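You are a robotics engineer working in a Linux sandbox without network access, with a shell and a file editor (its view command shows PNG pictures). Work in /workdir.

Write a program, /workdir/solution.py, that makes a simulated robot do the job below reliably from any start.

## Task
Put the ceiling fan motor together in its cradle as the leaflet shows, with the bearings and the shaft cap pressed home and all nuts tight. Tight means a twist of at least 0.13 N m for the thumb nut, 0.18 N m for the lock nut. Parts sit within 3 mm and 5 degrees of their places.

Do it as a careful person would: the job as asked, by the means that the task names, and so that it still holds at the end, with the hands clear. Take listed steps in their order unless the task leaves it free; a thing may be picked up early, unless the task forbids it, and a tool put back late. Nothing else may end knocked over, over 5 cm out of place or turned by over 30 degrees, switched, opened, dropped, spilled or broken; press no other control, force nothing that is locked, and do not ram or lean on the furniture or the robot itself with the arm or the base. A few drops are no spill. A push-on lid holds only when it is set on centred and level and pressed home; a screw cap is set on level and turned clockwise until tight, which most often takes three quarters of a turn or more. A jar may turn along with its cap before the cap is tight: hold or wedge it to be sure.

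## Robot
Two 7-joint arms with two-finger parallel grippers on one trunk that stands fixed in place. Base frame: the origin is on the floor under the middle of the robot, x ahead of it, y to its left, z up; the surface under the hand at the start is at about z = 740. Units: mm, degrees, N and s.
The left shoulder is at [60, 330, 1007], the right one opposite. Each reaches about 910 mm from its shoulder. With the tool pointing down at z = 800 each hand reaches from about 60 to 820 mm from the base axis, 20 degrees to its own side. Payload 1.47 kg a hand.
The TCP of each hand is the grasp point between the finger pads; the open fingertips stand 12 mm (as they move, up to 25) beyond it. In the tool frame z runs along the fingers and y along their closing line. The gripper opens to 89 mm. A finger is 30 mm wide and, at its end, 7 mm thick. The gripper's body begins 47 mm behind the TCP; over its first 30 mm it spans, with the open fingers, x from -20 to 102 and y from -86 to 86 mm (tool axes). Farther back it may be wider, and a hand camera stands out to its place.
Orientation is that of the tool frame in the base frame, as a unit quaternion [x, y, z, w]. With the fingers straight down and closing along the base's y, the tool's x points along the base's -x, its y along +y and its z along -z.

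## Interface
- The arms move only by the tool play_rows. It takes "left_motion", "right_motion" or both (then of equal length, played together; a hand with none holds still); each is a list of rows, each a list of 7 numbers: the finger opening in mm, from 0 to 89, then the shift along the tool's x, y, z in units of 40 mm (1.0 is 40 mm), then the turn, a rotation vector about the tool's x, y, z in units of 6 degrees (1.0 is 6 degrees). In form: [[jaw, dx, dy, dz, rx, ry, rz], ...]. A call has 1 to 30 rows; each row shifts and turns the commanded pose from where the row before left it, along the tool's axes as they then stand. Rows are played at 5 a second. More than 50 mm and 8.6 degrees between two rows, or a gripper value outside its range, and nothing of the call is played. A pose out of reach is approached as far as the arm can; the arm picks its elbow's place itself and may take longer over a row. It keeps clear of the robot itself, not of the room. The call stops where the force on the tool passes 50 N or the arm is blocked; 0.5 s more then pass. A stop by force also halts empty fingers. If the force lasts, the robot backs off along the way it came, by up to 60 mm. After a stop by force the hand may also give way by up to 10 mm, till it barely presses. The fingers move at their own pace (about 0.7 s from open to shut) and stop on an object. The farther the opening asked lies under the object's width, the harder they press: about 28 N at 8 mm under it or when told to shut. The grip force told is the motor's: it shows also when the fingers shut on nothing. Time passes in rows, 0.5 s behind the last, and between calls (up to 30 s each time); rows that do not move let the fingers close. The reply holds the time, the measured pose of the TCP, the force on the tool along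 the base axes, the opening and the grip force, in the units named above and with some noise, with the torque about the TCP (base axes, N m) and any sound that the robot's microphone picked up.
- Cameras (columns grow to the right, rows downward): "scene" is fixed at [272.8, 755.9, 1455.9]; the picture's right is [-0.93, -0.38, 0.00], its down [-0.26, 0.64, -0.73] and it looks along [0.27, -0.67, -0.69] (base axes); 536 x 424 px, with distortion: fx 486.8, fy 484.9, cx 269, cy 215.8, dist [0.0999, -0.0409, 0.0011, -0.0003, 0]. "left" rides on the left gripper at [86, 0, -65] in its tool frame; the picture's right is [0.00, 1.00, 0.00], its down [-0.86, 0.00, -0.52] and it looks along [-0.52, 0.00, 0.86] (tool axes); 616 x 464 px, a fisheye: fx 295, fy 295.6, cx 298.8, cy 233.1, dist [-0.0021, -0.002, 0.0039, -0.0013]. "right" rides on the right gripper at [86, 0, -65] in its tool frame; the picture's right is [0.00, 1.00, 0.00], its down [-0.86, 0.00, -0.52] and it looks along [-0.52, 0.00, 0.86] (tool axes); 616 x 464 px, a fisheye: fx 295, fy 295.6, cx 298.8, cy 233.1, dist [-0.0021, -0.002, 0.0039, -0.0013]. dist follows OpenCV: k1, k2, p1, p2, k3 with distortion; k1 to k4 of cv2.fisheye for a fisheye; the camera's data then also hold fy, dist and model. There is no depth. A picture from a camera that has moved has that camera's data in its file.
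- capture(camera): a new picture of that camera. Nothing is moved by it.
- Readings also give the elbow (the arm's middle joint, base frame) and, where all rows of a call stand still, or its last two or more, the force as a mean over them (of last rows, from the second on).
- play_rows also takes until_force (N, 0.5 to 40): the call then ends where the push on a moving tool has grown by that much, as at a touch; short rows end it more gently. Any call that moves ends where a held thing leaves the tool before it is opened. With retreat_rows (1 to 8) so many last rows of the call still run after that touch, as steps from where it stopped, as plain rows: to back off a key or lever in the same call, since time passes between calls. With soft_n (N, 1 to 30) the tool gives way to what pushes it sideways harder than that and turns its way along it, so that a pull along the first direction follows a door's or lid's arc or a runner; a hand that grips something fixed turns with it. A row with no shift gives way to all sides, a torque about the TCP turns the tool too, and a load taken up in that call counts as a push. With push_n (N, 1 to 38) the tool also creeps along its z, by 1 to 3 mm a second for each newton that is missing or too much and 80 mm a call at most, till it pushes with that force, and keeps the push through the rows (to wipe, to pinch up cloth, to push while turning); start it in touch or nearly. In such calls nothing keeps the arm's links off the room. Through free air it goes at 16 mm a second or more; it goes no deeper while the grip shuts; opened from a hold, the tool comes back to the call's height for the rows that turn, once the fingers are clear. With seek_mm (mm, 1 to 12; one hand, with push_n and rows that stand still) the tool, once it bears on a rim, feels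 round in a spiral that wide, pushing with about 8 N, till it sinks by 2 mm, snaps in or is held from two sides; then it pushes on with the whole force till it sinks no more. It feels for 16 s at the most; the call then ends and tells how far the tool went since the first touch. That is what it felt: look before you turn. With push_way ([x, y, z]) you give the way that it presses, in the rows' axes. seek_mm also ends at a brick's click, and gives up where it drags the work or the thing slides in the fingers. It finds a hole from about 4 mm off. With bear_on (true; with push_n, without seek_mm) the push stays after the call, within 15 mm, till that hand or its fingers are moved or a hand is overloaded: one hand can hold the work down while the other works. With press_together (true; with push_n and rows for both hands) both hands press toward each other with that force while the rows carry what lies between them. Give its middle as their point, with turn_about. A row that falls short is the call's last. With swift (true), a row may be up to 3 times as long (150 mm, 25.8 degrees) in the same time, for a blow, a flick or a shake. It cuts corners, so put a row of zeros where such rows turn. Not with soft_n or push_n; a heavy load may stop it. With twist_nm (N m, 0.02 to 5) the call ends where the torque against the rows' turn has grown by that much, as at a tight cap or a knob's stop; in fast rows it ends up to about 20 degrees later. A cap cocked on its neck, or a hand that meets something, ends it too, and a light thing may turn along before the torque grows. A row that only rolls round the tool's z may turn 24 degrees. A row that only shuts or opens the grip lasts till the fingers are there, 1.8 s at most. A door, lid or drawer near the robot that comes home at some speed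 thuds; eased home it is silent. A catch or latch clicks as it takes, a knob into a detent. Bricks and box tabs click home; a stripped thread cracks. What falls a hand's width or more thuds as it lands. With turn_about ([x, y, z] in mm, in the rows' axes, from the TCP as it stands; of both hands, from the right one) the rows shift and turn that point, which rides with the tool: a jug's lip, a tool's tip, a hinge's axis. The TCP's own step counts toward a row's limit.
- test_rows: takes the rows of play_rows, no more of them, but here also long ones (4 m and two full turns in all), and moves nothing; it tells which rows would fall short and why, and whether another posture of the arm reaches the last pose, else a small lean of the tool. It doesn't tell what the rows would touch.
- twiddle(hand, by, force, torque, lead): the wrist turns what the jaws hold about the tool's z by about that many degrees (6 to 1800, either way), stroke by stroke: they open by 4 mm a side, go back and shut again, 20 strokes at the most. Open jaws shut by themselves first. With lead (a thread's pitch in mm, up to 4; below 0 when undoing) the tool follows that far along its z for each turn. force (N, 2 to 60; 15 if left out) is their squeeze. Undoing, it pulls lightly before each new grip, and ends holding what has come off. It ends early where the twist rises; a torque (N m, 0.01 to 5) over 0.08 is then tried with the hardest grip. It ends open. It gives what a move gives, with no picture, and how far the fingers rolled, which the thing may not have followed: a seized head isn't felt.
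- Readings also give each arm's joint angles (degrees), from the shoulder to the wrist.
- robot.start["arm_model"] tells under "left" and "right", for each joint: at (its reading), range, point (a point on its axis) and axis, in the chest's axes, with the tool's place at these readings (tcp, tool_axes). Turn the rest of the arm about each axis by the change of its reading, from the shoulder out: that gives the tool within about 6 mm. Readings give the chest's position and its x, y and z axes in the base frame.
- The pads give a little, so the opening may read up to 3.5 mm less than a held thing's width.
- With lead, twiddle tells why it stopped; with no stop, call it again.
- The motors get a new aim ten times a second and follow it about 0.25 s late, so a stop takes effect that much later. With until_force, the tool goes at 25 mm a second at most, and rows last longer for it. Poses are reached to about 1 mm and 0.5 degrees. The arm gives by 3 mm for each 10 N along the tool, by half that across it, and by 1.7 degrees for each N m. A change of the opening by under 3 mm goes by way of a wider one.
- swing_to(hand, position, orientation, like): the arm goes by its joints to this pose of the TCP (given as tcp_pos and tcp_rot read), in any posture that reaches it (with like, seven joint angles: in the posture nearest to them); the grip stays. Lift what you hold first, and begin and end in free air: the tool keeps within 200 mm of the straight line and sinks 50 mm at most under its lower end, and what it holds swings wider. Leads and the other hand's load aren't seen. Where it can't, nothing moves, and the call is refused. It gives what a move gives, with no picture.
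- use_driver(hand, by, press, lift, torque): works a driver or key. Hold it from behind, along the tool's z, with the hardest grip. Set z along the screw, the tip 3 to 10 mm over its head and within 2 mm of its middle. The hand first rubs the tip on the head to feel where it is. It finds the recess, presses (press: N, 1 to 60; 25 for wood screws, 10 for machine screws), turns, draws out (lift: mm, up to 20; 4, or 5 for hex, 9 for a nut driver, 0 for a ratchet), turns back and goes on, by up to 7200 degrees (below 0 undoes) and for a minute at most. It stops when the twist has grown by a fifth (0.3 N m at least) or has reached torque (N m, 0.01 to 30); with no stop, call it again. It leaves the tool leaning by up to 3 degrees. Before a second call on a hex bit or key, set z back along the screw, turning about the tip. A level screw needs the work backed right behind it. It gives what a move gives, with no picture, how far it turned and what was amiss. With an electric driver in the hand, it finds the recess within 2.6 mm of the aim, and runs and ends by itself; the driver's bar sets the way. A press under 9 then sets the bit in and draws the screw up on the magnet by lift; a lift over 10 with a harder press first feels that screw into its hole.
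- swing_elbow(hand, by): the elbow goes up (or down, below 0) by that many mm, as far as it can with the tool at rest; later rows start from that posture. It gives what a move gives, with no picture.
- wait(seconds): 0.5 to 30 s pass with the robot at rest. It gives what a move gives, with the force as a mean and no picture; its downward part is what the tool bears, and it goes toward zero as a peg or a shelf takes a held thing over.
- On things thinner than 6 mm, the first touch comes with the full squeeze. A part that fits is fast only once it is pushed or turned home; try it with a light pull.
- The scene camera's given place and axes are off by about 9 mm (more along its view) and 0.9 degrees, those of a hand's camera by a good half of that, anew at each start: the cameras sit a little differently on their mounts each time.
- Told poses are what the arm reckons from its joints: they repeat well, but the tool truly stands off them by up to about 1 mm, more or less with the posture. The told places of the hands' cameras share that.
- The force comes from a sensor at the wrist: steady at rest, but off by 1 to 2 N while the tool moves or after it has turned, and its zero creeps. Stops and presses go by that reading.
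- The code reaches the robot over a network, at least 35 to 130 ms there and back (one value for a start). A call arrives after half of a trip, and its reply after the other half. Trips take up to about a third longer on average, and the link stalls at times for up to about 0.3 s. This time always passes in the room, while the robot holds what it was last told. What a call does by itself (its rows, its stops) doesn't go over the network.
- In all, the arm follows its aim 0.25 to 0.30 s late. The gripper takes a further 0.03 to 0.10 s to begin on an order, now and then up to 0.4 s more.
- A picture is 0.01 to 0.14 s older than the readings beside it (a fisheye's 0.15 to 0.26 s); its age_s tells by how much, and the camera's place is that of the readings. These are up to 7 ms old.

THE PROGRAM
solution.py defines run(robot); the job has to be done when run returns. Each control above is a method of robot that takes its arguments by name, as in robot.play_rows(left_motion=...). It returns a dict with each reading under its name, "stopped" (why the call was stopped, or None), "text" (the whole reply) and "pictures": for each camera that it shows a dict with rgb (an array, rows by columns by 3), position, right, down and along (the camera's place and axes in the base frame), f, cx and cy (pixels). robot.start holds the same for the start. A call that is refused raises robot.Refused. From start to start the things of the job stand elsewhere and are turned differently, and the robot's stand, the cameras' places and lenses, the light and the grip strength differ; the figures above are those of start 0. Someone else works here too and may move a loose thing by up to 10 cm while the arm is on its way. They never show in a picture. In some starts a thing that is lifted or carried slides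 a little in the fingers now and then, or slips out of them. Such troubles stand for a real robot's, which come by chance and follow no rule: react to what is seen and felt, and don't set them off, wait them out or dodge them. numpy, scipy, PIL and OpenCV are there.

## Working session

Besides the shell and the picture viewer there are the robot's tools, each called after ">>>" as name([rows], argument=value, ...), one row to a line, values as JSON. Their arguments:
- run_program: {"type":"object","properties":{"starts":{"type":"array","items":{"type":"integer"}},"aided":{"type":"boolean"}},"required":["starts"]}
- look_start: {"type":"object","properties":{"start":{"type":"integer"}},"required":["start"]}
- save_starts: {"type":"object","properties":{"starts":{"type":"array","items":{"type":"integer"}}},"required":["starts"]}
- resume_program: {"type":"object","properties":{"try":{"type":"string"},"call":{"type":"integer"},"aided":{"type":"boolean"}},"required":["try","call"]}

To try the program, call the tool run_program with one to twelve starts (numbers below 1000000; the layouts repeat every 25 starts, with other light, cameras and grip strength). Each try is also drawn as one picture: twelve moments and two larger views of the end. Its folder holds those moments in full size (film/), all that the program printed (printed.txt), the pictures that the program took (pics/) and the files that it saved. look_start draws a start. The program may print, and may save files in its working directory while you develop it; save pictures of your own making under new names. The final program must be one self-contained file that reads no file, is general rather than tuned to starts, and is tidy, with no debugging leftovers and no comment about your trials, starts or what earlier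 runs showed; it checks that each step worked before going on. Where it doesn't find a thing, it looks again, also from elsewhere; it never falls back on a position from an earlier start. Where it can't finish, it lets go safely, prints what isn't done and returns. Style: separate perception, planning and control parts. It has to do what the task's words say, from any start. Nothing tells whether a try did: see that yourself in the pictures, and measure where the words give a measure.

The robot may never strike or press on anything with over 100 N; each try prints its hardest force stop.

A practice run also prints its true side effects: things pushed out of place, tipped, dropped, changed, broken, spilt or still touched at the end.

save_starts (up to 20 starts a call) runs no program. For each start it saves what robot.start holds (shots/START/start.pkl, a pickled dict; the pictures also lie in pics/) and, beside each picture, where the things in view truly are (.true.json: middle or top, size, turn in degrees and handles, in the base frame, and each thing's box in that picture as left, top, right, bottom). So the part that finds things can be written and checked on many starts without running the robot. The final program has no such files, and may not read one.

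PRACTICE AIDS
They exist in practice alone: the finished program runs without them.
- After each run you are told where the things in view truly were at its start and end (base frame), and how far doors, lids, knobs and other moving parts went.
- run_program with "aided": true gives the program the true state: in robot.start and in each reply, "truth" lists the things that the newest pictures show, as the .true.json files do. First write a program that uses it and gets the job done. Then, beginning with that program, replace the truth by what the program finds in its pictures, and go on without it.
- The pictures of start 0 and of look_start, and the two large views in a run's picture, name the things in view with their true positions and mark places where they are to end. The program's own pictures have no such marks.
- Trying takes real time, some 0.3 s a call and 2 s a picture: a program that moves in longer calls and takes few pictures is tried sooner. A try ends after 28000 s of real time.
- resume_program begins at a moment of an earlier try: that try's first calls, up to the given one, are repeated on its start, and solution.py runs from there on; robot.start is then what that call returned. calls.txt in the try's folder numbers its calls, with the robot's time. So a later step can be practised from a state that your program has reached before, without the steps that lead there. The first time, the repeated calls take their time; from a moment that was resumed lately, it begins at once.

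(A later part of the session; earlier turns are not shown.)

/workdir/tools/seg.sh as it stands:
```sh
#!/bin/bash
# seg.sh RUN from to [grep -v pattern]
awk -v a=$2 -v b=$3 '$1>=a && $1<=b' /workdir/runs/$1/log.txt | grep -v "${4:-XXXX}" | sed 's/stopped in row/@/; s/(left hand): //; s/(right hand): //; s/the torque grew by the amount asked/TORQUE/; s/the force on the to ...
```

>>> run_program(starts=[200,203,204,205,212,213,215,216,223,224], aided=true)

```text
start 200: the program ran to its end; ended at 1599 s after 983 calls; force stops 0; side effects: none; picture: runs/027_start200/film.png
truly, at the start (base frame, mm): rotor ring middle [711.0, 403.0, 748.0], turned -102.0 degrees; wound fan stator middle [725.0, 140.0, 825.0], turned -90.0 degrees; top cover middle [420.0, 312.0, 760.0], turned 12.0 degrees; capacitor carrier middle [548.0, -84.0, 748.0], turned -87.0 degrees; round capacitor middle [763.0, -196.0, 762.0], turned -70.0 degrees; terminal block middle [709.0, -244.0, 752.0], turned 94.0 degrees; canopy middle [589.0, -246.0, 774.0], turned -95.0 degrees; thumb nut middle [462.0, 43.0, 752.0], turned 96.0 degrees; thumb nut middle [477.0, 139.0, 752.0], turned 152.0 degrees; thumb nut middle [463.0, -92.0, 752.0], turned 140.0 degrees; red bearing middle [416.0, 85.0, 745.0], turned -180.0 degrees; blue bearing middle [703.0, -126.0, 745.0], turned 5.0 degrees; lock nut middle [432.0, -272.0, 747.0], turned -127.0 degrees; shaft cap middle [718.0, -49.0, 747.0], turned -34.0 degrees; bottom cover middle [591.0, 70.0, 771.0], turned -90.0 degrees; black knob nut middle [502.0, -520.0, 858.0], turned -90.0 degrees
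truly, at the end (base frame, mm): wound fan stator middle [582.0, 70.0, 829.0], turned -109.0 degrees; top cover middle [578.0, 78.0, 798.0], turned 28.0 degrees; capacitor carrier middle [583.0, 70.0, 831.0], turned -89.0 degrees; round capacitor middle [583.0, 42.0, 848.0], turned -55.0 degrees; terminal block middle [583.0, 99.0, 838.0], turned 90.0 degrees; canopy middle [583.0, 71.0, 860.0], turned -65.0 degrees; thumb nut middle [547.0, 136.0, 795.0], turned 84.0 degrees; thumb nut middle [656.0, 69.0, 795.0], turned 117.0 degrees; thumb nut middle [543.0, 8.0, 795.0], turned 110.0 degrees; lock nut middle [583.0, 70.0, 846.0], turned -147.0 degrees; shaft cap middle [583.0, 70.0, 902.0], turned -17.0 degrees; black knob nut middle [502.0, -520.0, 858.0], turned -90.0 degrees; bearing bridge middle [502.0, -560.0, 837.0], turned -90.0 degrees; black knob nut middle [502.0, -600.0, 858.0], turned -90.0 degrees; new armature middle [502.0, -560.0, 807.0], turned -90.0 degrees; mixer motor frame middle [502.0, -560.0, 802.0], turned -90.0 degrees

start 203: the program ran to its end; ended at 1684 s after 1014 calls; force stops 0; side effects: none; picture: runs/027_start203/film.png
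truly, at the start (base frame, mm): rotor ring middle [814.0, 319.0, 748.0], turned -57.0 degrees; wound fan stator middle [717.0, 148.0, 825.0], turned -107.0 degrees; top cover middle [525.0, 223.0, 760.0], turned 55.0 degrees; capacitor carrier middle [587.0, -210.0, 748.0], turned -90.0 degrees; round capacitor middle [573.0, -385.0, 762.0], turned -103.0 degrees; terminal block middle [480.0, -160.0, 752.0], turned 58.0 degrees; canopy middle [825.0, -347.0, 774.0], turned 152.0 degrees; thumb nut middle [713.0, -130.0, 752.0], turned -86.0 degrees; thumb nut middle [387.0, 57.0, 752.0], turned -98.0 degrees; thumb nut middle [668.0, -229.0, 752.0], turned 136.0 degrees; red bearing middle [721.0, -239.0, 745.0], turned -33.0 degrees; blue bearing middle [640.0, -341.0, 745.0], turned -159.0 degrees; lock nut middle [468.0, -75.0, 747.0], turned 12.0 degrees; shaft cap middle [504.0, -281.0, 747.0], turned -23.0 degrees; bottom cover middle [591.0, -30.0, 771.0], turned -90.0 degrees; wooden stator ring middle [717.0, 148.0, 750.0], turned -107.0 degrees
truly, at the end (base frame, mm): wound fan stator middle [583.0, -30.0, 829.0], turned -120.0 degrees; top cover middle [578.0, -22.0, 798.0], turned 31.0 degrees; capacitor carrier middle [583.0, -31.0, 831.0], turned -90.0 degrees; terminal block middle [584.0, -2.0, 838.0], turned 90.0 degrees; canopy middle [583.0, -30.0, 860.0], turned -180.0 degrees; thumb nut middle [547.0, -95.0, 795.0], turned -109.0 degrees; thumb nut middle [545.0, 33.0, 795.0], turned -141.0 degrees; thumb nut middle [657.0, -29.0, 795.0], turned 125.0 degrees; lock nut middle [583.0, -30.0, 846.0], turned 5.0 degrees; shaft cap middle [583.0, -30.0, 902.0], turned 7.0 degrees; black knob nut middle [502.0, -620.0, 858.0], turned -90.0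 degrees; bearing bridge middle [502.0, -660.0, 837.0], turned -90.0 degrees; clamp disc middle [537.0, 495.0, 747.0], turned -90.0 degrees; black knob nut middle [502.0, -700.0, 858.0], turned -90.0 degrees; nylon spacer middle [507.0, 405.0, 746.0], turned -90.0 degrees; ring nut middle [577.0, 400.0, 747.0], turned -90.0 degrees
rotor ring: the rotor ring is not between the fingers

start 204: the program ran to its end; ended at 1590 s after 941 calls; force stops 0; side effects: none; picture: runs/027_start204/film.png
truly, at the start (base frame, mm): rotor ring middle [870.0, 308.0, 748.0], turned -119.0 degrees; wound fan stator middle [729.0, 24.0, 825.0], turned -91.0 degrees; top cover middle [480.0, 209.0, 760.0], turned 92.0 degrees; capacitor carrier middle [633.0, -235.0, 748.0], turned 163.0 degrees; round capacitor middle [474.0, -16.0, 762.0], turned -51.0 degrees; terminal block middle [355.0, -91.0, 752.0], turned -112.0 degrees; canopy middle [487.0, -299.0, 774.0], turned -168.0 degrees; thumb nut middle [436.0, -437.0, 752.0], turned 171.0 degrees; thumb nut middle [732.0, -291.0, 752.0], turned 43.0 degrees; thumb nut middle [484.0, -81.0, 752.0], turned -127.0 degrees; red bearing middle [752.0, -236.0, 745.0], turned -8.0 degrees; blue bearing middle [727.0, -374.0, 745.0], turned 137.0 degrees; lock nut middle [438.0, -66.0, 747.0], turned -152.0 degrees; shaft cap middle [556.0, -436.0, 747.0], turned 99.0 degrees; bottom cover middle [591.0, -30.0, 771.0], turned -90.0 degrees; nylon spacer middle [507.0, 405.0, 746.0], turned -90.0 degrees
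truly, at the end (base frame, mm): wound fan stator middle [582.0, -30.0, 829.0], turned -105.0 degrees; top cover middle [578.0, -23.0, 798.0], turned 29.0 degrees; capacitor carrier middle [582.0, -31.0, 831.0], turned -91.0 degrees; round capacitor middle [582.0, -60.0, 848.0], turned -98.0 degrees; terminal block middle [583.0, -2.0, 838.0], turned -91.0 degrees; canopy middle [583.0, -30.0, 860.0], turned -139.0 degrees; thumb nut middle [656.0, -32.0, 795.0], turned -176.0 degrees; thumb nut middle [546.0, 34.0, 795.0], turned 43.0 degrees; thumb nut middle [544.0, -94.0, 795.0], turned 159.0 degrees; lock nut middle [582.0, -30.0, 846.0], turned 150.0 degrees; black knob nut middle [502.0, -620.0, 858.0], turned -90.0 degrees; bearing bridge middle [502.0, -660.0, 837.0], turned -90.0 degrees; clamp disc middle [537.0, 495.0, 747.0], turned -90.0 degrees; black knob nut middle [502.0, -700.0, 858.0], turned -90.0 degrees; nylon spacer middle [507.0, 405.0, 746.0], turned -90.0 degrees; ring nut middle [577.0, 400.0, 747.0], turned -90.0 degrees

start 205: the program ran to its end; ended at 354 s after 191 calls; force stops 0; side effects: none; picture: runs/027_start205/film.png
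truly, at the start (base frame, mm): rotor ring middle [765.0, 326.0, 748.0], turned -92.0 degrees; wound fan stator middle [671.0, 186.0, 825.0], turned -104.0 degrees; top cover middle [473.0, 202.0, 760.0], turned -86.0 degrees; capacitor carrier middle [578.0, -184.0, 748.0], turned -81.0 degrees; round capacitor middle [796.0, -303.0, 762.0], turned -51.0 degrees; terminal block middle [483.0, -12.0, 752.0], turned 66.0 degrees; canopy middle [581.0, -346.0, 774.0], turned -77.0 degrees; thumb nut middle [316.0, -223.0, 752.0], turned 142.0 degrees; thumb nut middle [552.0, 86.0, 752.0], turned -148.0 degrees; thumb nut middle [461.0, -352.0, 752.0], turned -110.0 degrees; red bearing middle [754.0, -43.0, 745.0], turned -43.0 degrees; blue bearing middle [692.0, -209.0, 745.0], turned -164.0 degrees; lock nut middle [745.0, -338.0, 747.0], turned 36.0 degrees; shaft cap middle [461.0, -234.0, 747.0], turned 57.0 degrees; black knob nut middle [502.0, -620.0, 858.0], turned -90.0 degrees; bottom cover middle [591.0, -30.0, 771.0], turned -90.0 degrees
truly, at the end (base frame, mm): rotor ring middle [765.0, 326.0, 748.0], turned -92.0 degrees; wound fan stator middle [671.0, 186.0, 825.0], turned -104.0 degrees; top cover middle [473.0, 202.0, 760.0], turned -86.0 degrees; capacitor carrier middle [578.0, -184.0, 748.0], turned -81.0 degrees; round capacitor middle [796.0, -303.0, 762.0], turned -51.0 degrees; terminal block middle [483.0, -12.0, 752.0], turned 66.0 degrees; canopy middle [581.0, -346.0, 774.0], turned -77.0 degrees; thumb nut middle [316.0, -223.0, 752.0], turned 142.0 degrees; thumb nut middle [552.0, 86.0, 752.0], turned -148.0 degrees; thumb nut middle [461.0, -352.0, 752.0], turned -110.0 degrees; red bearing middle [571.0, -35.0, 764.0],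 turned -44.0 degrees; blue bearing middle [692.0, -209.0, 745.0], turned -164.0 degrees; lock nut middle [745.0, -338.0, 747.0], turned 36.0 degrees; shaft cap middle [461.0, -234.0, 747.0], turned 57.0 degrees; black knob nut middle [502.0, -620.0, 858.0], turned -90.0 degrees; bearing bridge middle [502.0, -660.0, 837.0], turned -90.0 degrees
red bearing: the part slipped out of the fingers
red bearing: no such part is to be seen
red bearing: no such part is to be seen
Stopped, as no such part is to be seen. Not done: red bearing, rotor ring, stator, blue bearing, top cover, thumb nut, thumb nut, thumb nut, carrier, lock nut, terminal block, capacitor, canopy, shaft cap.

start 212: the program ran to its end; ended at 1667 s after 1004 calls; force stops 0; side effects: none; picture: runs/027_start212/film.png
truly, at the start (base frame, mm): rotor ring middle [707.0, 419.0, 748.0], turned 167.0 degrees; wound fan stator middle [700.0, 252.0, 825.0], turned -64.0 degrees; top cover middle [453.0, 308.0, 760.0], turned 43.0 degrees; capacitor carrier middle [498.0, -185.0, 748.0], turned 32.0 degrees; round capacitor middle [870.0, -124.0, 762.0], turned -78.0 degrees; terminal block middle [759.0, 59.0, 752.0], turned 31.0 degrees; canopy middle [358.0, -242.0, 774.0], turned 178.0 degrees; thumb nut middle [394.0, 45.0, 752.0], turned -99.0 degrees; thumb nut middle [613.0, -222.0, 752.0], turned -170.0 degrees; thumb nut middle [621.0, -326.0, 752.0], turned -20.0 degrees; red bearing middle [468.0, 130.0, 745.0], turned -104.0 degrees; blue bearing middle [781.0, -257.0, 745.0], turned -167.0 degrees; lock nut middle [443.0, 66.0, 747.0], turned 111.0 degrees; shaft cap middle [551.0, -322.0, 747.0], turned -139.0 degrees; black knob nut middle [502.0, -520.0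, 858.0], turned -90.0 degrees; bottom cover middle [591.0, 70.0, 771.0], turned -90.0 degrees
truly, at the end (base frame, mm): wound fan stator middle [583.0, 70.0, 829.0], turned -84.0 degrees; top cover middle [578.0, 78.0, 798.0], turned 28.0 degrees; capacitor carrier middle [583.0, 70.0, 831.0], turned -90.0 degrees; round capacitor middle [583.0, 42.0, 848.0], turned -18.0 degrees; terminal block middle [583.0, 99.0, 838.0], turned -90.0 degrees; canopy middle [584.0, 71.0, 860.0], turned -167.0 degrees; thumb nut middle [657.0, 68.0, 795.0], turned -122.0 degrees; thumb nut middle [548.0, 135.0, 795.0], turned -171.0 degrees; thumb nut middle [544.0, 7.0, 795.0], turned -46.0 degrees; lock nut middle [583.0, 70.0, 846.0], turned 142.0 degrees; shaft cap middle [583.0, 70.0, 902.0], turned -110.0 degrees; black knob nut middle [502.0, -520.0, 858.0], turned -90.0 degrees; bearing bridge middle [502.0, -560.0, 837.0], turned -90.0 degrees; black knob nut middle [502.0, -600.0, 858.0], turned -90.0 degrees; new armature middle [502.0, -560.0, 807.0], turned -90.0 degrees; mixer motor frame middle [502.0, -560.0, 802.0], turned -90.0 degrees
lock nut: the lock nut is not between the fingers

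start 213: the program ran to its end; ended at 1660 s after 1027 calls; force stops 0; side effects: none; picture: runs/027_start213/film.png
truly, at the start (base frame, mm): rotor ring middle [728.0, 416.0, 748.0], turned -120.0 degrees; wound fan stator middle [726.0, 166.0, 825.0], turned -97.0 degrees; top cover middle [391.0, 281.0, 760.0], turned 56.0 degrees; capacitor carrier middle [544.0, -100.0, 748.0], turned 60.0 degrees; round capacitor middle [702.0, 4.0, 762.0], turned -85.0 degrees; terminal block middle [703.0, -83.0, 752.0], turned -64.0 degrees; canopy middle [579.0, -274.0, 774.0], turned -71.0 degrees; thumb nut middle [442.0, 111.0, 752.0], turned -158.0 degrees; thumb nut middle [394.0, -85.0, 752.0], turned -107.0 degrees; thumb nut middle [700.0, -227.0, 752.0], turned 48.0 degrees; red bearing middle [647.0, 280.0, 745.0], turned 73.0 degrees; blue bearing middle [542.0, 190.0, 745.0], turned 114.0 degrees; lock nut middle [376.0, -280.0, 747.0], turned -25.0 degrees; shaft cap middle [452.0, -241.0, 747.0], turned 44.0 degrees; black knob nut middle [502.0, -520.0, 858.0], turned -90.0 degrees; bearing bridge middle [502.0, -560.0, 837.0], turned -90.0 degrees
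truly, at the end (base frame, mm): wound fan stator middle [583.0, 70.0, 829.0], turned -112.0 degrees; top cover middle [578.0, 78.0, 798.0], turned 30.0 degrees; capacitor carrier middle [583.0, 70.0, 831.0], turned -90.0 degrees; round capacitor middle [583.0, 41.0, 848.0], turned -85.0 degrees; terminal block middle [583.0, 98.0, 838.0], turned -90.0 degrees; canopy middle [583.0, 70.0, 860.0], turned -35.0 degrees; thumb nut middle [657.0, 70.0, 795.0], turned 168.0 degrees; thumb nut middle [546.0, 134.0, 795.0], turned -84.0 degrees; thumb nut middle [545.0, 6.0, 795.0], turned 11.0 degrees; lock nut middle [583.0, 70.0, 846.0], turned -35.0 degrees; shaft cap middle [583.0, 70.0, 902.0], turned 68.0 degrees; black knob nut middle [502.0, -520.0, 858.0], turned -90.0 degrees; bearing bridge middle [502.0, -560.0, 837.0], turned -90.0 degrees; black knob nut middle [502.0, -600.0, 858.0], turned -90.0 degrees; new armature middle [502.0, -560.0, 807.0], turned -90.0 degrees; mixer motor frame middle [502.0, -560.0, 802.0], turned -90.0 degrees
canopy: the part slipped out of the fingers

start 215: the program ran to its end; ended at 1629 s after 997 calls; force stops 0; side effects: none; picture: runs/027_start215/film.png
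truly, at the start (base frame, mm): rotor ring middle [738.0, 394.0, 748.0], turned 0.0 degrees; wound fan stator middle [716.0, 233.0, 825.0], turned -95.0 degrees; top cover middle [511.0, 278.0, 760.0], turned 66.0 degrees; capacitor carrier middle [690.0, -74.0, 748.0], turned 177.0 degrees; round capacitor middle [710.0, -225.0, 762.0], turned 164.0 degrees; terminal block middle [439.0, -107.0, 752.0], turned -89.0 degrees; canopy middle [447.0, -309.0, 774.0], turned 171.0 degrees; thumb nut middle [321.0, -137.0, 752.0], turned 0.0 degrees; thumb nut middle [546.0, -37.0, 752.0], turned 49.0 degrees; thumb nut middle [669.0, -267.0, 752.0], turned 90.0 degrees; red bearing middle [525.0, -92.0, 745.0], turned -6.0 degrees; blue bearing middle [582.0, -178.0, 745.0], turned -172.0 degrees; lock nut middle [838.0, -202.0, 747.0], turned -165.0 degrees; shaft cap middle [492.0, -160.0, 747.0], turned -100.0 degrees; bottom cover middle [591.0, 70.0, 771.0], turned -90.0 degrees; black knob nut middle [502.0, -520.0, 858.0], turned -90.0 degrees
truly, at the end (base frame, mm): wound fan stator middle [582.0, 71.0, 829.0], turned -107.0 degrees; top cover middle [578.0, 79.0, 798.0], turned 28.0 degrees; capacitor carrier middle [583.0, 71.0, 831.0], turned -90.0 degrees; round capacitor middle [583.0, 42.0, 848.0], turned -166.0 degrees; terminal block middle [582.0, 99.0, 838.0], turned -90.0 degrees; canopy middle [582.0, 71.0, 860.0], turned -159.0 degrees; thumb nut middle [543.0, 8.0, 795.0], turned 8.0 degrees; thumb nut middle [656.0, 68.0, 795.0], turned 70.0 degrees; thumb nut middle [548.0, 136.0, 795.0], turned 122.0 degrees; lock nut middle [582.0, 71.0, 846.0], turned -179.0 degrees; shaft cap middle [582.0, 71.0, 902.0], turned -84.0 degrees; black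 knob nut middle [502.0, -520.0, 858.0], turned -90.0 degrees; bearing bridge middle [502.0, -560.0, 837.0], turned -90.0 degrees; black knob nut middle [502.0, -600.0, 858.0], turned -90.0 degrees; new armature middle [502.0, -560.0, 807.0], turned -90.0 degrees; mixer motor frame middle [502.0, -560.0, 802.0], turned -90.0 degrees

start 216: the program ran to its end; ended at 1251 s after 751 calls; force stops 0; side effects: none; picture: runs/027_start216/film.png
truly, at the start (base frame, mm): rotor ring middle [661.0, 380.0, 748.0], turned 20.0 degrees; wound fan stator middle [654.0, 210.0, 825.0], turned -75.0 degrees; top cover middle [468.0, 339.0, 760.0], turned -19.0 degrees; capacitor carrier middle [399.0, 46.0, 748.0], turned 9.0 degrees; round capacitor middle [868.0, -152.0, 762.0], turned -31.0 degrees; terminal block middle [669.0, -58.0, 752.0], turned 145.0 degrees; canopy middle [536.0, -185.0, 774.0], turned 122.0 degrees; thumb nut middle [473.0, 170.0, 752.0], turned -137.0 degrees; thumb nut middle [737.0, -144.0, 752.0], turned 5.0 degrees; thumb nut middle [463.0, -346.0, 752.0], turned -162.0 degrees; red bearing middle [391.0, 167.0, 745.0], turned 159.0 degrees; blue bearing middle [739.0, 41.0, 745.0], turned 94.0 degrees; lock nut middle [667.0, -157.0, 747.0], turned -15.0 degrees; shaft cap middle [422.0, -175.0, 747.0], turned 161.0 degrees; bottom cover middle [591.0, 70.0, 771.0], turned -90.0 degrees; wooden stator ring middle [654.0, 210.0, 750.0], turned -75.0 degrees
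truly, at the end (base frame, mm): wound fan stator middle [582.0, 70.0, 829.0], turned -88.0 degrees; top cover middle [592.0, 69.0, 798.0], turned -91.0 degrees; capacitor carrier middle [399.0, 46.0, 748.0], turned 9.0 degrees; round capacitor middle [868.0, -152.0, 762.0], turned -31.0 degrees; terminal block middle [669.0, -58.0, 752.0], turned 145.0 degrees; canopy middle [536.0, -185.0, 774.0], turned 122.0 degrees; thumb nut middle [704.0, 145.0, 750.0], turned -64.0 degrees; thumb nut middle [656.0, 68.0, 795.0], turned 22.0 degrees; thumb nut middle [547.0, 135.0, 795.0], turned -135.0 degrees; lock nut middle [667.0, -157.0, 747.0], turned -15.0 degrees; shaft cap middle [422.0, -175.0, 747.0], turned 161.0 degrees; black knob nut middle [502.0, -520.0, 858.0], turned -90.0 degrees; bearing bridge middle [502.0, -560.0, 837.0], turned -90.0 degrees; black knob nut middle [502.0, -600.0, 858.0], turned -90.0 degrees; new armature middle [502.0, -560.0, 807.0], turned -90.0 degrees; mixer motor frame middle [502.0, -560.0, 802.0], turned -90.0 degrees
red bearing: the red bearing is not between the fingers
thumb nut: it is not to be seen in its seat
thumb nut: no such part is to be seen
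thumb nut: no such part is to be seen
thumb nut: no such part is to be seen
Stopped, as no such part is to be seen. Not done: thumb nut, carrier, lock nut, terminal block, capacitor, canopy, shaft cap.

start 223: the program ran to its end; ended at 92 s after 58 calls; force stops 0; side effects: none; picture: runs/027_start223/film.png
truly, at the start (base frame, mm): rotor ring middle [733.0, 420.0, 748.0], turned 104.0 degrees; wound fan stator middle [739.0, 277.0, 825.0], turned -77.0 degrees; top cover middle [538.0, 279.0, 760.0], turned 86.0 degrees; capacitor carrier middle [600.0, -117.0, 748.0], turned -89.0 degrees; round capacitor middle [464.0, 91.0, 762.0], turned 179.0 degrees; terminal block middle [403.0, -239.0, 752.0], turned 165.0 degrees; canopy middle [687.0, -282.0, 774.0], turned 165.0 degrees; thumb nut middle [394.0, -71.0, 752.0], turned 156.0 degrees; thumb nut middle [476.0, 14.0, 752.0], turned 76.0 degrees; thumb nut middle [750.0, -50.0, 752.0], turned 138.0 degrees; red bearing middle [796.0, -114.0, 745.0], turned 120.0 degrees; blue bearing middle [769.0, 71.0, 745.0], turned -116.0 degrees; lock nut middle [500.0, -83.0, 747.0], turned 146.0 degrees; shaft cap middle [508.0, 96.0, 747.0], turned -150.0 degrees; bottom cover middle [641.0, 70.0, 771.0], turned -90.0 degrees; black knob nut middle [552.0, -520.0, 858.0], turned -90.0 degrees
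truly, at the end (base frame, mm): rotor ring middle [733.0, 420.0, 748.0], turned 104.0 degrees; wound fan stator middle [739.0, 277.0, 825.0], turned -77.0 degrees; top cover middle [538.0, 279.0, 760.0], turned 86.0 degrees; capacitor carrier middle [600.0, -117.0, 748.0], turned -89.0 degrees; round capacitor middle [464.0, 91.0, 762.0], turned 179.0 degrees; terminal block middle [403.0, -239.0, 752.0], turned 165.0 degrees; canopy middle [687.0, -282.0, 774.0], turned 165.0 degrees; thumb nut middle [394.0, -71.0, 752.0], turned 156.0 degrees; thumb nut middle [476.0, 14.0, 752.0], turned 76.0 degrees; thumb nut middle [750.0, -50.0, 752.0], turned 138.0 degrees; red bearing middle [796.0, -114.0, 745.0], turned 120.0 degrees; blue bearing middle [769.0, 71.0, 745.0], turned -116.0 degrees; lock nut middle [500.0, -83.0, 747.0], turned 146.0 degrees; shaft cap middle [508.0, 96.0, 747.0], turned -150.0 degrees; black knob nut middle [552.0, -520.0, 858.0], turned -90.0 degrees; bearing bridge middle [552.0, -560.0, 837.0], turned -90.0 degrees
Stopped, as the right arm fell short by 539 mm: out of reach. Not done: red bearing, rotor ring, stator, blue bearing, top cover, thumb nut, thumb nut, thumb nut, carrier, lock nut, terminal block, capacitor, canopy, shaft cap.

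start 224: the program ran to its end; ended at 1292 s after 910 calls; force stops 6, the hardest at 60 N; side effects: none; picture: runs/027_start224/film.png
truly, at the start (base frame, mm): rotor ring middle [746.0, 346.0, 748.0], turned 88.0 degrees; wound fan stator middle [764.0, 202.0, 825.0], turned -90.0 degrees; top cover middle [533.0, 201.0, 760.0], turned 178.0 degrees; capacitor carrier middle [425.0, 28.0, 748.0], turned -139.0 degrees; round capacitor middle [734.0, -263.0, 762.0], turned 99.0 degrees; terminal block middle [723.0, -143.0, 752.0], turned -150.0 degrees; canopy middle [623.0, -209.0, 774.0], turned -67.0 degrees; thumb nut middle [807.0, 97.0, 752.0], turned -50.0 degrees; thumb nut middle [443.0, -74.0, 752.0], turned 150.0 degrees; thumb nut middle [442.0, -122.0, 752.0], turned 178.0 degrees; red bearing middle [606.0, 344.0, 745.0], turned -147.0 degrees; blue bearing middle [655.0, 220.0, 745.0], turned -99.0 degrees; lock nut middle [569.0, -364.0, 747.0], turned -156.0 degrees; shaft cap middle [775.0, -147.0, 747.0], turned 45.0 degrees; bottom cover middle [641.0, 20.0, 771.0], turned -90.0 degrees; nylon spacer middle [557.0, 455.0, 746.0], turned -90.0 degrees
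truly, at the end (base frame, mm): wound fan stator middle [632.0, 20.0, 829.0], turned -77.0 degrees; top cover middle [632.0, 11.0, 798.0], turned 179.0 degrees; capacitor carrier middle [425.0, 28.0, 748.0], turned -139.0 degrees; round capacitor middle [734.0, -263.0, 762.0], turned 99.0 degrees; terminal block middle [723.0, -143.0, 752.0], turned -150.0 degrees; canopy middle [623.0, -209.0, 774.0], turned -67.0 degrees; thumb nut middle [697.0, 56.0, 800.0], turned 61.0 degrees; thumb nut middle [442.0, -122.0, 752.0], turned 178.0 degrees; lock nut middle [569.0, -364.0, 747.0], turned -156.0 degrees; shaft cap middle [775.0, -147.0, 747.0], turned 45.0 degrees; black knob nut middle [552.0, -570.0, 858.0], turned -90.0 degrees; bearing bridge middle [552.0, -610.0, 837.0], turned -90.0 degrees; black knob nut middle [552.0, -650.0, 858.0], turned -90.0 degrees; new armature middle [552.0, -610.0, 807.0], turned -90.0 degrees; mixer motor frame middle [552.0, -610.0, 802.0], turned -90.0 degrees; scrap tray middle [717.0, -465.0, 755.0], turned -90.0 degrees
red bearing: the part slipped out of the fingers
thumb nut: the left hand has no clear way
thumb nut: it does not get tight
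thumb nut: it does not get tight
thumb nut: the left arm fell short by 15 mm: out of reach
thumb nut: the hand met something on its way down
Stopped, as the hand met something on its way down. Not done: thumb nut, thumb nut, thumb nut, carrier, lock nut, terminal block, capacitor, canopy, shaft cap.
```

```bash
cd /workdir && ls runs | tail -12 && for s in 200 203 204 205 212 213 215 216 223 224; do echo "== $s"; grep -n '!!!\|=== END' runs/027_start$s/log.txt | cut -c1-160; done; echo; tools/seg.sh 027_start223 20 60
```

```text
025_start9
026_start2
027_start200
027_start203
027_start204
027_start205
027_start212
027_start213
027_start215
027_start216
027_start223
027_start224
== 200
897: 983 1598.8 === END cpu 68 11:16:16
== 203
91: 121  203.4 !!! rotor ring: the rotor ring is not between the fingers
916:1014 1683.9 === END cpu 73 11:16:51
== 204
860: 941 1590.1 === END cpu 67 11:16:30
== 205
47:  75  153.1 !!! red bearing: the part slipped out of the fingers
80: 135  251.1 !!! red bearing: no such part is to be seen
109: 191  353.6 !!! red bearing: no such part is to be seen
110: 191  353.6 !!! Stopped, as no such part is to be seen. Not done: red bearing, rotor ring, stator, blue bearing, top cover, thumb nut, thumb nut, thumb nut,
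112: 191  353.6 === END cpu 78 10:39:22
== 212
601: 664 1117.7 !!! lock nut: the lock nut is not between the fingers
908:1004 1666.6 === END cpu 68 11:17:36
== 213
820: 903 1495.1 !!! canopy: the part slipped out of the fingers
926:1027 1660.0 === END cpu 66 11:17:37
== 215
914: 997 1629.0 === END cpu 65 11:17:10
== 216
44:  71  141.6 !!! red bearing: the red bearing is not between the fingers
325: 385  587.3 !!! thumb nut: it is not to be seen in its seat
552: 636 1062.8 !!! thumb nut: no such part is to be seen
584: 695 1156.0 !!! thumb nut: no such part is to be seen
613: 751 1250.5 !!! thumb nut: no such part is to be seen
614: 751 1250.5 !!! Stopped, as no such part is to be seen. Not done: thumb nut, carrier, lock nut, terminal block, capacitor, canopy, shaft cap.
616: 751 1250.5 === END cpu 95 11:01:59
== 223
28:  57   88.4 !!! Stopped, as the right arm fell short by 539 mm: out of reach. Not done: red bearing, rotor ring, stator, blue bearing, top cover, thumb nut, 
31:  58   91.6 === END cpu 5 10:31:19
== 224
44:  72  136.1 !!! red bearing: the part slipped out of the fingers
309: 369  529.8 !!! thumb nut: the left hand has no clear way
565: 622  880.2 !!! thumb nut: it does not get tight
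843: 897 1261.3 !!! thumb nut: it does not get tight
849: 900 1267.8 !!! thumb nut: the left arm fell short by 15 mm: out of reach
859: 907 1283.9 !!! thumb nut: the hand met something on its way down
860: 907 1283.9 !!! Stopped, as the hand met something on its way down. Not done: thumb nut, thumb nut, thumb nut, carrier, lock nut, terminal block, capacitor,
865: 910 1291.5 === END cpu 58 11:13:01

 20 29.9 . r follow 9 690.2 -370.0 1030.5 y-180.0 l31 o88.8 F [ 0.1 -0.1 -0.2] J-8,9,4 
 23 33.6 . r follow 9 688.7 -118.8 1031.4 y-179.9 l31 o88.8 F [ 0.4 0.1 -0.1] J13,16,8 
 26 37.1 . r follow 9 419.7 -120.2 1029.5 y-179.8 l31 o88.8 F [ 0.6 0.2 -0.5] J21,-31,14 
 29 41.2 . r follow 12 534.7 -480.4 1009.0 y179.9 l0 o88.8 F [0.2 0.3 0. ] J10,4,-29 
 30 42.5 . r swing_to 535.1 -480.3 1010.3 y180.0 l0 o88.8 F [ 0.5 0.1 -0.1] 
 30 42.5 find_parts bottom cover 628,79 m0.29
 30 42.5 find_parts bottom cover 634,71 m0.51
 31 48.0 . l follow 13 595.4 87.5 939.0 y155.7 l31 o88.8 F [-0.7 0.2 0.2] J14,8,10 
 34 52.3 . l follow 13 637.5 81.4 940.4 y65.7 l20 o88.8 F [-0.2 0.2 -0.2] J-2,37,27 
 37 56.6 . l follow 13 678.7 49.8 940.3 y155.6 l1 o88.8 F [-0.4 0.4 -0.2] J22,47,4 
 40 61.0 . l follow 13 629.7 61.5 939.9 y-114.3 l20 o88.8 F [-0.4 0.2 -0.3] J43,36,-17 
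 43 65.9 . l follow 16 534.9 480.5 1009.8 y179.9 l0 o88.8 F [-0.4 0.2 -0.2] J10,4,-29 
 44 67.3 . l swing_to 534.3 480.0 1009.9 y179.9 l0 o88.8 F [-0.7 -0.2 0.5] 
 45 73.1 . r follow 17 599.5 47.9 940.0 y-145.0 l31 o88.8 F [ 0.5 0.1 -0.2] J18,21,17 
 48 77.4 . r follow 13 612.0 67.0 940.3 y125.1 l20 o88.8 F [0.3 0. 0.2] J45,50,-7 
 51 81.8 . r follow 13 624.1 65.2 940.0 y-145.1 l0 o88.8 F [0.3 0.4 0.2] J29,52,13 
 54 86.1 . r follow 13 622.4 50.6 939.8 y-55.0 l20 o88.8 F [0.3 0. 0.2] J10,54,38 
 57 88.4 . r follow 19 623.2 51.2 997.7 y-55.1 l20 o88.8 F [ 0.3 0.1 -0.1] J19,61,35 right hand out of reach, approached as far as the arm can: row 2 (row 2: the arm is stretched; short by 12.0 mm and
 57 88.4 !!! Stopped, as the right arm fell short by 539 mm: out of reach. Not done: red bearing, rotor ring, stator, blue bearing, top cover, thumb nut, thumb nut, thumb nut, carrier, lock nut, termi
 57 88.4 # withdraw 
 58 91.6 . r swing_to 535.4 -479.7 1009.8 y179.9 l0 o88.8 F [ 0.2 0.3 -0.2] 
 58 91.6 === END cpu 5 10:31:19
```

```bash
cd /workdir && tools/seg.sh 027_start205 56 112
```

```text
 57 98.1 . r follow 19 535.1 -479.9 1008.6 y-179.8 l0 o88.9 F [-0.1 -0.5 0.6] J-41,4,25 
 58 99.5 . r swing_to 534.7 -479.9 1010.3 y179.9 l0 o88.9 F [-0.3 0. 0.5] 
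 58 99.5 find_parts blue bearing 690,-207 m0.62; rotor ring 763,326 m0.61; canopy 579,-344 m0.61; top cover 463,202 m0.53; red bearing 753,-43 m0.53; carrier 577,-182 m0.48
 58 99.5 find_parts rotor ring 764,326 m0.73; shaft cap 460,-233 m0.70; canopy 580,-345 m0.64; blue bearing 691,-208 m0.61; top cover 463,202 m0.58; lock nut 744,-337 m0.56; red bearing 754,-43 m0.54;
 58 99.5 === STEP 0 red bearing cpu 33 mem 304 10:33:17
 58 99.5 # pick red bearing left lean 28
 59 128.9 . l open 2 534.8 480.0 1010.1 y179.9 l0 o47.9 F [ 1.6 -0.6 1.8] 
 60 133.8 . l follow 20 749.5 -42.7 849.4 y-179.8 l28 o47.9 F [ 1.5 -0.4 2. ] J32,57,-2 
 61 134.9 . l follow 2 750.0 -41.4 830.7 y179.8 l28 o47.9 F [ 1.8 -0.6 1.9] J32,58,-2 
 63 136.0 recognise red bearing [63] was (753.6 -42.5 740.0 y0.0 t0.0) now (753.1 -43.0 740.0 y-0.0 t0.0) m0.74 TRUE(754.0 -43.0 740..750 y-43 t0)
 64 137.7 . l follow 4 749.2 -43.7 795.6 y-179.8 l28 o47.9 F [ 1.6 -0.4 2.1] J33,61,-3 
 65 138.9 . l settle 2 748.7 -42.7 796.9 y-179.9 l28 o47.9 F [ 1.5 -0.8 2. ] 
 66 140.8 . l touch 6 {'uf': 5} 748.9 -43.6 774.4 y-179.8 l28 o47.9 F [0.1 0. 0.1] 
 68 142.0 sharpen red bearing [63, 68] was (753.1 -43.0 740.0 y-0.0 t0.0) now (752.9 -43.0 740.0 y0.0 t0.0) s0.72 TRUE(754.0 -43.0 740..750 y-43 t0)
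 69 143.3 . l settle 2 748.9 -43.5 771.5 y-179.8 l28 o47.9 F [ 0.2 0.2 -0.1] 
 70 144.8 . l open 2 748.9 -43.5 771.6 y179.8 l28 o31.0 F [0. 0.2 0. ] 
 72 145.9 grip_seen red bearing [72] was (752.9 -44.1 740.0 y0.0 t0.0) now (752.7 -44.1 740.0 y0.0 t1.0) s0.62 TRUE(755.0 -44.0 740..750 y-44 t0)
 73 147.6 . l follow 4 748.9 -42.9 790.5 y179.8 l28 o31.0 F [ 0.2 0.3 -0.3] J32,61,-3 
 74 150.8 . l follow 12 577.4 -29.1 807.3 y179.8 l28 o31.0 F [ 0.1 0.2 -0.3] J48,32,-12 
 75 153.1 . l follow 6 506.4 -58.8 818.1 y179.8 l28 o0.0 F [0. 0.2 0. ] J58,26,-15 @ 6 the held thing left the tool
 75 153.1 !!! red bearing: the part slipped out of the fingers
 75 153.1 # withdraw 
 76 154.3 . l open 2 506.4 -58.7 818.1 y179.8 l28 o7.9 F [-0.1 0.2 0.1] 
 77 155.7 . l follow 3 506.6 -58.6 855.2 y179.8 l28 o7.9 F [-0.1 0.4 -0.3] J57,21,-13 
 78 160.4 . l follow 19 533.5 479.8 1010.6 y180.0 l0 o7.9 F [ 0.1 0.2 -0.2] J18,4,-37 
 79 162.1 . l swing_to 534.4 480.4 1010.2 y180.0 l0 o7.9 F [-0.2 0.3 -0.3] 
 79 162.1 # search 
 80 164.0 . l follow 6 420.5 369.5 1029.4 y-179.6 l31 o88.6 F [ 0. 0.3 -0.1] J-11,-46,3 
 83 167.9 . l follow 9 689.5 368.9 1030.1 y179.8 l31 o88.6 F [-0.4 -0.3 -0.3] J-11,9,7 
 86 171.8 . l follow 9 690.3 119.0 1029.4 y179.8 l31 o88.6 F [-0.2 0.2 0. ] J11,16,10 
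 89 175.6 . l follow 9 420.0 119.7 1030.2 y-179.8 l31 o88.6 F [ 0. 0.2 -0.2] J18,-31,17 
 92 180.1 . l follow 12 535.3 479.6 1009.8 y179.8 l0 o88.6 F [-0.1 0.6 -0.4] J6,4,-25 
 93 181.5 . l swing_to 534.8 479.7 1009.7 y179.8 l0 o88.6 F [ 0.1 0.5 -0.2] 
 94 183.4 . r follow 6 419.6 -370.0 1029.6 y-179.8 l31 o88.9 F [0.3 0. 0.4] J-19,-47,9 
 97 187.2 . r follow 9 690.8 -371.3 1029.8 y179.6 l31 o88.9 F [ 0.1 -0.1 0.6] J-21,9,18 
 100 191.0 . r follow 9 689.5 -120.1 1029.6 y-180.0 l31 o88.9 F [ 0.1 -0.2 0.6] J0,17,23 
 103 194.9 . r follow 9 420.4 -120.7 1030.4 y179.9 l31 o88.9 F [ 0.3 -0.4 0.5] J10,-33,24 
 106 199.4 . r follow 12 535.7 -480.6 1009.7 y-179.7 l0 o88.9 F [0. 0. 0.8] J-1,4,-16 
 107 200.6 . r swing_to 534.8 -480.5 1009.5 y179.8 l0 o88.9 F [-0.1 -0.7 0.7] 
 107 200.6 find_parts rotor ring 764,326 m0.77; shaft cap 460,-233 m0.67; canopy 580,-345 m0.60; blue bearing 691,-208 m0.60; top cover 463,202 m0.56; lock nut 745,-337 m0.54; carrier 578,-183 m0.49; 
 108 211.8 . l follow 10 400.9 249.1 1030.4 y120.1 l31 o88.6 F [-0.1 0.2 -0.3] J2,-39,-3 
 111 215.6 . l follow 9 559.8 461.5 1029.9 y130.1 l31 o88.6 F [-0.3 0.2 -0.5] J-3,0,-23 
```

```bash
cd /workdir && tools/seg.sh 027_start224 66 80; echo ...; grep -n 'STEP' runs/027_start224/log.txt; grep 'top cover' runs/027_start224/log.txt | cut -c1-220
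```

```text
 67 131.4 sharpen red bearing [63, 67] was (606.7 344.5 740.0 y0.0 t0.0) now (607.1 344.5 741.0 y0.0 t0.0) s0.63 TRUE(606.0 344.0 740..750 y-147 t0)
 68 132.6 . l settle 2 607.0 344.3 770.8 y180.0 l0 o48.1 F [-0.1 0. 0. ] 
 69 133.8 . l open 2 607.1 344.2 772.4 y180.0 l0 o31.9 F [-0.6 -0.2 2.6] 
 71 134.8 grip_seen red bearing [71] was (607.1 345.3 741.0 y0.0 t0.0) now (607.0 345.3 741.1 y0.0 t0.8) s0.62 TRUE(606.0 345.0 740..750 y-147 t0)
 72 136.1 . l follow 4 606.2 344.7 779.0 y180.0 l0 o0.0 F [ 0.4 -0.1 1.4] J-6,29,4 @ 3 the held thing left the tool
 72 136.1 !!! red bearing: the part slipped out of the fingers
 72 136.1 # withdraw 
 73 137.3 . l open 2 605.2 344.6 777.8 y180.0 l1 o8.0 F [ 0.2 -0.1 0.1] 
 74 138.5 . l follow 3 605.0 344.2 825.1 y180.0 l1 o8.0 F [-0.1 -0.2 0. ] J-6,24,5 
 75 140.9 . l follow 9 535.0 480.6 1009.9 y-180.0 l0 o8.0 F [0. 0.1 0. ] J-17,4,0 
 76 141.7 . l swing_to 535.1 480.3 1009.5 y-180.0 l0 o8.0 F [ 0. 0.1 -0.1] 
 76 141.7 # search 
 77 143.5 . l follow 6 419.1 369.5 1029.9 y179.8 l31 o88.3 F [-0.4 -0.2 0.4] J-11,-47,3 
 80 147.2 . l follow 9 690.6 371.2 1030.7 y-179.8 l31 o88.3 F [-0.4 0. 0.5] J-11,9,7 
...
31:  58   94.2 === STEP 0 red bearing cpu 32 mem 305 10:32:29
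115: 159  252.2 === STEP 1 rotor ring cpu 44 mem 305 10:35:53
151: 199  302.4 === STEP 2 stator cpu 46 mem 305 10:37:21
189: 241  355.5 === STEP 3 blue bearing cpu 47 mem 305 10:38:52
231: 285  413.9 === STEP 4 top cover cpu 48 mem 305 10:40:24
268: 325  476.0 === STEP 5 thumb nut cpu 50 mem 305 10:42:14
  58   94.2 find_parts rotor ring 745,346 m0.78; blue bearing 655,220 m0.71; canopy 625,-208 m0.62; red bearing 605,344 m0.58; top cover 533,209 m0.57; carrier 426,28 m0.53
  58   94.2 find_parts rotor ring 747,347 m0.81; shaft cap 776,-147 m0.77; blue bearing 656,221 m0.68; canopy 624,-209 m0.65; lock nut 570,-364 m0.63; top cover 534,211 m0.61; red bearing 607,345 m0.61; thumb nut 808,97 
 104  178.0 find_parts rotor ring 747,347 m0.79; shaft cap 776,-147 m0.72; blue bearing 656,221 m0.67; red bearing 608,357 m0.67; canopy 624,-208 m0.65; lock nut 570,-364 m0.62; top cover 534,211 m0.58; carrier 426,29 m0
 285  413.9 === STEP 4 top cover cpu 48 mem 305 10:40:24
 285  413.9 # pick top cover left lean 38
 291  422.0 recognise top cover [291] was (533.8 211.2 740.0 y28.0 t0.0) now (533.5 210.7 740.0 y27.8 t0.0) m0.74 TRUE(533.3 210.5 740..780 y-92 t0)
 295  426.5 sharpen top cover [291, 295] was (533.5 210.7 740.0 y27.8 t0.0) now (533.4 210.6 740.2 y27.8 t0.0) s0.72 TRUE(533.3 210.5 740..780 y-92 t0)
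 299  430.5 grip_seen top cover [299] was (533.2 210.8 740.2 y27.9 t0.0) now (533.2 210.8 740.1 y27.9 t0.1) s0.65 TRUE(532.3 210.5 740..780 y-92 t0)
 308  446.4 grip_seen top cover [304, 307] was (561.0 134.6 919.3 y0.0 t0.4) now (561.5 135.0 914.4 y0.0 t0.7) s0.41 TRUE(559.8 134.2 918..959 y-120 t0)
 325  476.0 sharpen top cover [321, 324] was (632.8 20.6 778.0 y0.1 t0.0) now (632.0 20.0 777.8 y-0.2 t0.0) s0.61 TRUE(631.8 20.2 778..818 y-120 t0)
 325  476.0 inspect top cover [321, 324] want (632.8 20.6 778.0 y0.1 t0.0) seen (632.0 20.0 777.8 y-0.2 t0.0) m0.61 TRUE(631.8 20.2 778..818 y-120 t0)
 349  507.9 sharpen top cover [345, 348] was (632.0 20.0 778.0 y-0.2 t0.0) now (632.5 20.9 778.7 y-0.3 t0.0) s0.61 TRUE(631.8 20.2 778..818 y-120 t0)
```

```bash
cd /workdir && tools/seg.sh 027_start216 350 392; echo; tools/seg.sh 027_start213 892 925
```

```text
 350 542.0 . l settle 2 472.8 168.6 803.0 y165.1 l0 o35.7 F [-0.7 0. 0.5] 
 351 543.1 . l settle 2 471.5 168.4 803.3 y165.1 l0 o35.7 F [-0.9 -0.1 0.6] 
 352 544.2 . l settle 2 471.5 168.4 803.3 y165.1 l0 o35.7 F [-0.8 0. 0.4] 
 353 546.1 . l touch 6 {'uf': 5} 473.1 167.6 781.8 y165.1 l0 o35.7 F [0. 0. 0.1] 
 355 547.2 sharpen thumb nut [347, 355] was (472.1 168.4 740.0 y0.0 t0.0) now (472.2 168.4 740.5 y0.0 t0.0) s0.62 TRUE(473.0 170.0 740..765 y-137 t0)
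 356 548.6 . l settle 2 471.6 168.6 778.3 y165.1 l0 o35.7 F [0.1 0.2 0.1] 
 357 549.7 . l settle 2 472.7 168.7 778.6 y165.1 l0 o35.7 F [0. 0.1 0. ] 
 358 550.7 . l settle 2 472.6 168.8 778.6 y165.1 l0 o35.7 F [0. 0.1 0.1] 
 359 551.8 . l settle 2 471.8 167.7 778.5 y165.1 l0 o35.7 F [-0.1 0.1 0.1] 
 360 553.1 . l open 2 471.8 167.7 778.4 y165.1 l0 o19.9 F [0.1 0.3 0.1] 
 362 554.2 grip_seen thumb nut [362] was (471.8 169.1 740.5 y0.0 t0.0) now (471.8 169.1 746.5 y0.0 t0.3) s0.13 TRUE(473.0 168.0 740..766 y-137 t1)
 363 555.9 . l follow 4 471.9 167.9 798.7 y165.1 l0 o19.9 F [ 0.1 0.3 -0.5] J-12,13,33 
 364 559.7 . l follow 15 656.3 66.6 846.6 y165.1 l0 o19.9 F [ 0. 0.1 -0.4] J6,45,25 
 365 562.1 . l follow 8 593.9 -36.5 847.2 y165.1 l0 o19.9 F [-0.1 0.1 -0.2] J15,44,27 
 368 566.9 . l follow 14 618.0 195.6 846.1 y165.1 l0 o19.9 F [ 0. 0.1 -0.2] J-11,30,28 
 371 570.6 . l follow 8 657.1 65.8 846.3 y165.2 l0 o19.9 F [-0.1 0.1 0. ] J6,45,26 
 371 570.6 grip_seen thumb nut [367, 370] was (618.0 196.6 813.9 y0.0 t0.2) now (618.0 196.6 802.5 y0.0 t0.2) s0.07 TRUE(619.0 196.0 808..833 y-137 t1)
 371 570.6 sharpen top cover [367, 370] was (581.9 67.3 778.0 y0.0 t0.0) now (582.5 67.5 778.1 y-0.1 t0.0) s0.64 TRUE(583.5 69.0 778..818 y0 t0)
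 371 570.6 # lower (657.5 67.3 800.1 y-0.1 t0.0) .. (657.5 67.3 784.1 y-0.1 t0.0) stop 791.1, tool-foot 49.3
 372 571.7 . l follow 2 658.6 66.2 850.3 y165.1 l0 o19.9 F [-0.2 0. -0.3] J6,46,26 
 373 572.6 . l touch 1 {'uf': 4} 657.6 66.2 849.2 y165.2 l0 o19.9 F [ 0.1 0.2 -0.3] 
 374 574.9 . l touch 8 {'uf': 4} 656.9 66.0 833.0 y164.7 l0 o19.9 F [ 0. 0.1 -0.2] 
 375 577.1 . l press 8 {'push_n': 5} 657.9 65.7 831.8 y164.7 l0 o19.9 F [-1. 0.5 5. ] 
 376 578.0 . l ease_off 1 657.5 65.6 831.8 y164.7 l0 o19.9 F [0.9 0.1 1.7] 
 377 579.3 . l open 2 657.2 65.4 831.1 y164.7 l0 o27.9 F [ 0.1 -0.1 -0.1] 
 378 580.7 . l follow 3 657.1 65.2 852.1 y164.7 l0 o27.9 F [-0.1 0.2 0.1] J6,45,25 
 379 581.8 . l follow 2 648.9 36.4 852.0 y164.7 l0 o27.9 F [ 0. -0.2 -0.1] J9,46,25 
 382 584.7 . l follow 4 671.9 117.9 852.7 y164.7 l0 o27.9 F [ 0. -0.1 -0.2] J1,43,24 
 385 587.3 . l follow 3 657.0 65.3 851.9 y164.7 l0 o27.9 F [-0.1 0. -0.1] J7,45,24 
 385 587.3 sharpen thumb nut [381, 384] was (657.5 67.3 788.0 y-0.1 t0.0) now (661.5 71.6 787.9 y-0.1 t0.0) s0.10 TRUE(662.0 64.0 782..817 y-149 t42)
 385 587.3 inspect thumb nut [381, 384] want (657.5 67.3 788.0 y-0.1 t0.0) seen (661.5 71.6 787.9 y-0.1 t0.0) m0.08 TRUE(662.0 64.0 782..817 y-149 t42)
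 385 587.3 !!! thumb nut: it is not to be seen in its seat
 385 587.3 # withdraw 
 386 588.7 . l follow 3 657.0 64.6 889.0 y164.6 l0 o27.9 F [ 0. -0.2 0.1] J7,42,25 
 387 592.4 . l follow 15 533.9 480.3 1010.9 y-179.8 l0 o27.9 F [ 0.3 0. -0.1] J-31,4,14 
 388 593.6 . l swing_to 534.9 480.4 1010.2 y-179.8 l0 o27.9 F [ 0.4 -0.1 0. ] 
 388 593.6 # search 
 389 595.5 . l follow 6 419.4 369.9 1029.6 y179.9 l31 o88.8 F [ 1. 0. -0.6] J-12,-47,4 
 392 599.3 . l follow 9 690.1 369.4 1028.7 y179.9 l31 o88.8 F [ 0.8 0.1 -0.5] J-12,9,9 

 892 1483.6 . r touch 6 {'uf': 5} 579.6 -273.6 826.0 y-179.9 l15 o52.1 F [0.1 0.4 0.2] 
 894 1484.7 sharpen canopy [889, 894] was (578.9 -274.3 740.0 y0.0 t0.0) now (578.8 -274.2 738.8 y0.0 t0.0) s0.60 TRUE(579.0 -274.0 740..809 y-71 t0)
 895 1485.9 . r settle 2 578.9 -274.8 821.6 y180.0 l15 o52.1 F [-0.1 -0.1 -0.1] 
 896 1486.9 . r settle 2 579.0 -274.7 821.6 y-179.9 l15 o52.1 F [ 0.2 -0.2 -0.2] 
 897 1487.9 . r settle 2 579.7 -273.3 821.6 y-179.9 l15 o52.1 F [ 0. -0.1 0.1] 
 898 1488.9 . r settle 2 578.7 -274.6 821.6 y180.0 l15 o52.1 F [-0.2 -0.1 0. ] 
 899 1490.3 . r open 2 578.8 -274.2 821.9 y-179.9 l15 o34.4 F [-0.2 0.6 2. ] 
 901 1491.4 grip_seen canopy [901] was (579.2 -275.1 738.8 y0.0 t0.0) now (579.4 -275.1 738.8 y0.0 t0.2) s0.56 TRUE(579.0 -274.0 740..809 y-71 t0)
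 902 1492.9 . r follow 4 579.3 -273.8 840.9 y180.0 l15 o34.4 F [ 0.1 0. -0.7] J7,12,-1 
 903 1495.1 . r follow 22 579.9 -159.4 841.6 y-169.7 l15 o0.0 F [ 0.8 -0.4 0. ] J15,16,3 @ 8 the held thing left the tool
 903 1495.1 !!! canopy: the part slipped out of the fingers
 903 1495.1 # withdraw 
 904 1496.3 . r open 2 579.4 -157.0 843.4 y-169.5 l15 o8.0 F [ 0. -0.3 -0.3] 
 905 1497.6 . r follow 3 579.6 -157.0 881.2 y-169.5 l15 o8.0 F [ 0. 0. -0.1] J15,11,3 
 906 1500.8 . r follow 13 533.7 -480.6 1008.9 y179.7 l0 o8.0 F [-0.3 0.6 -0.1] J-6,3,-12 
 907 1501.8 . r swing_to 534.9 -479.5 1010.2 y179.7 l0 o8.0 F [0.4 0.4 0.1] 
 907 1501.8 # search 
 908 1503.7 . l follow 6 420.3 369.7 1029.5 y-179.6 l31 o88.7 F [ 1.1 -1.2 -0.7] J-8,-46,0 
 911 1507.4 . l follow 9 689.7 368.7 1031.3 y179.8 l31 o88.7 F [ 1.2 -1.3 -0.5] J-6,9,2 
 914 1511.1 . l follow 9 690.0 120.6 1029.8 y-180.0 l31 o88.7 F [ 1.1 -1.3 -0.7] J15,16,6 
 917 1514.7 . l follow 9 420.1 119.8 1030.2 y-180.0 l31 o88.7 F [ 1.5 -1.4 -0.6] J23,-30,12 
 920 1518.9 . l follow 12 534.0 480.2 1012.0 y179.9 l0 o88.7 F [ 1.4 -1.1 -1. ] J12,4,-30 
 921 1520.4 . l swing_to 534.7 480.2 1009.8 y179.9 l0 o88.7 F [ 1.4 -1. -0.7] 
 922 1522.2 . r follow 6 419.2 -370.7 1029.6 y-179.8 l31 o88.3 F [-0.2 -0.1 -0.6] J-4,-47,-3 
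 925 1525.8 . r follow 9 689.9 -369.4 1029.4 y-179.9 l31 o88.3 F [-0.2 -0.5 -0.8] J0,9,-3 
```

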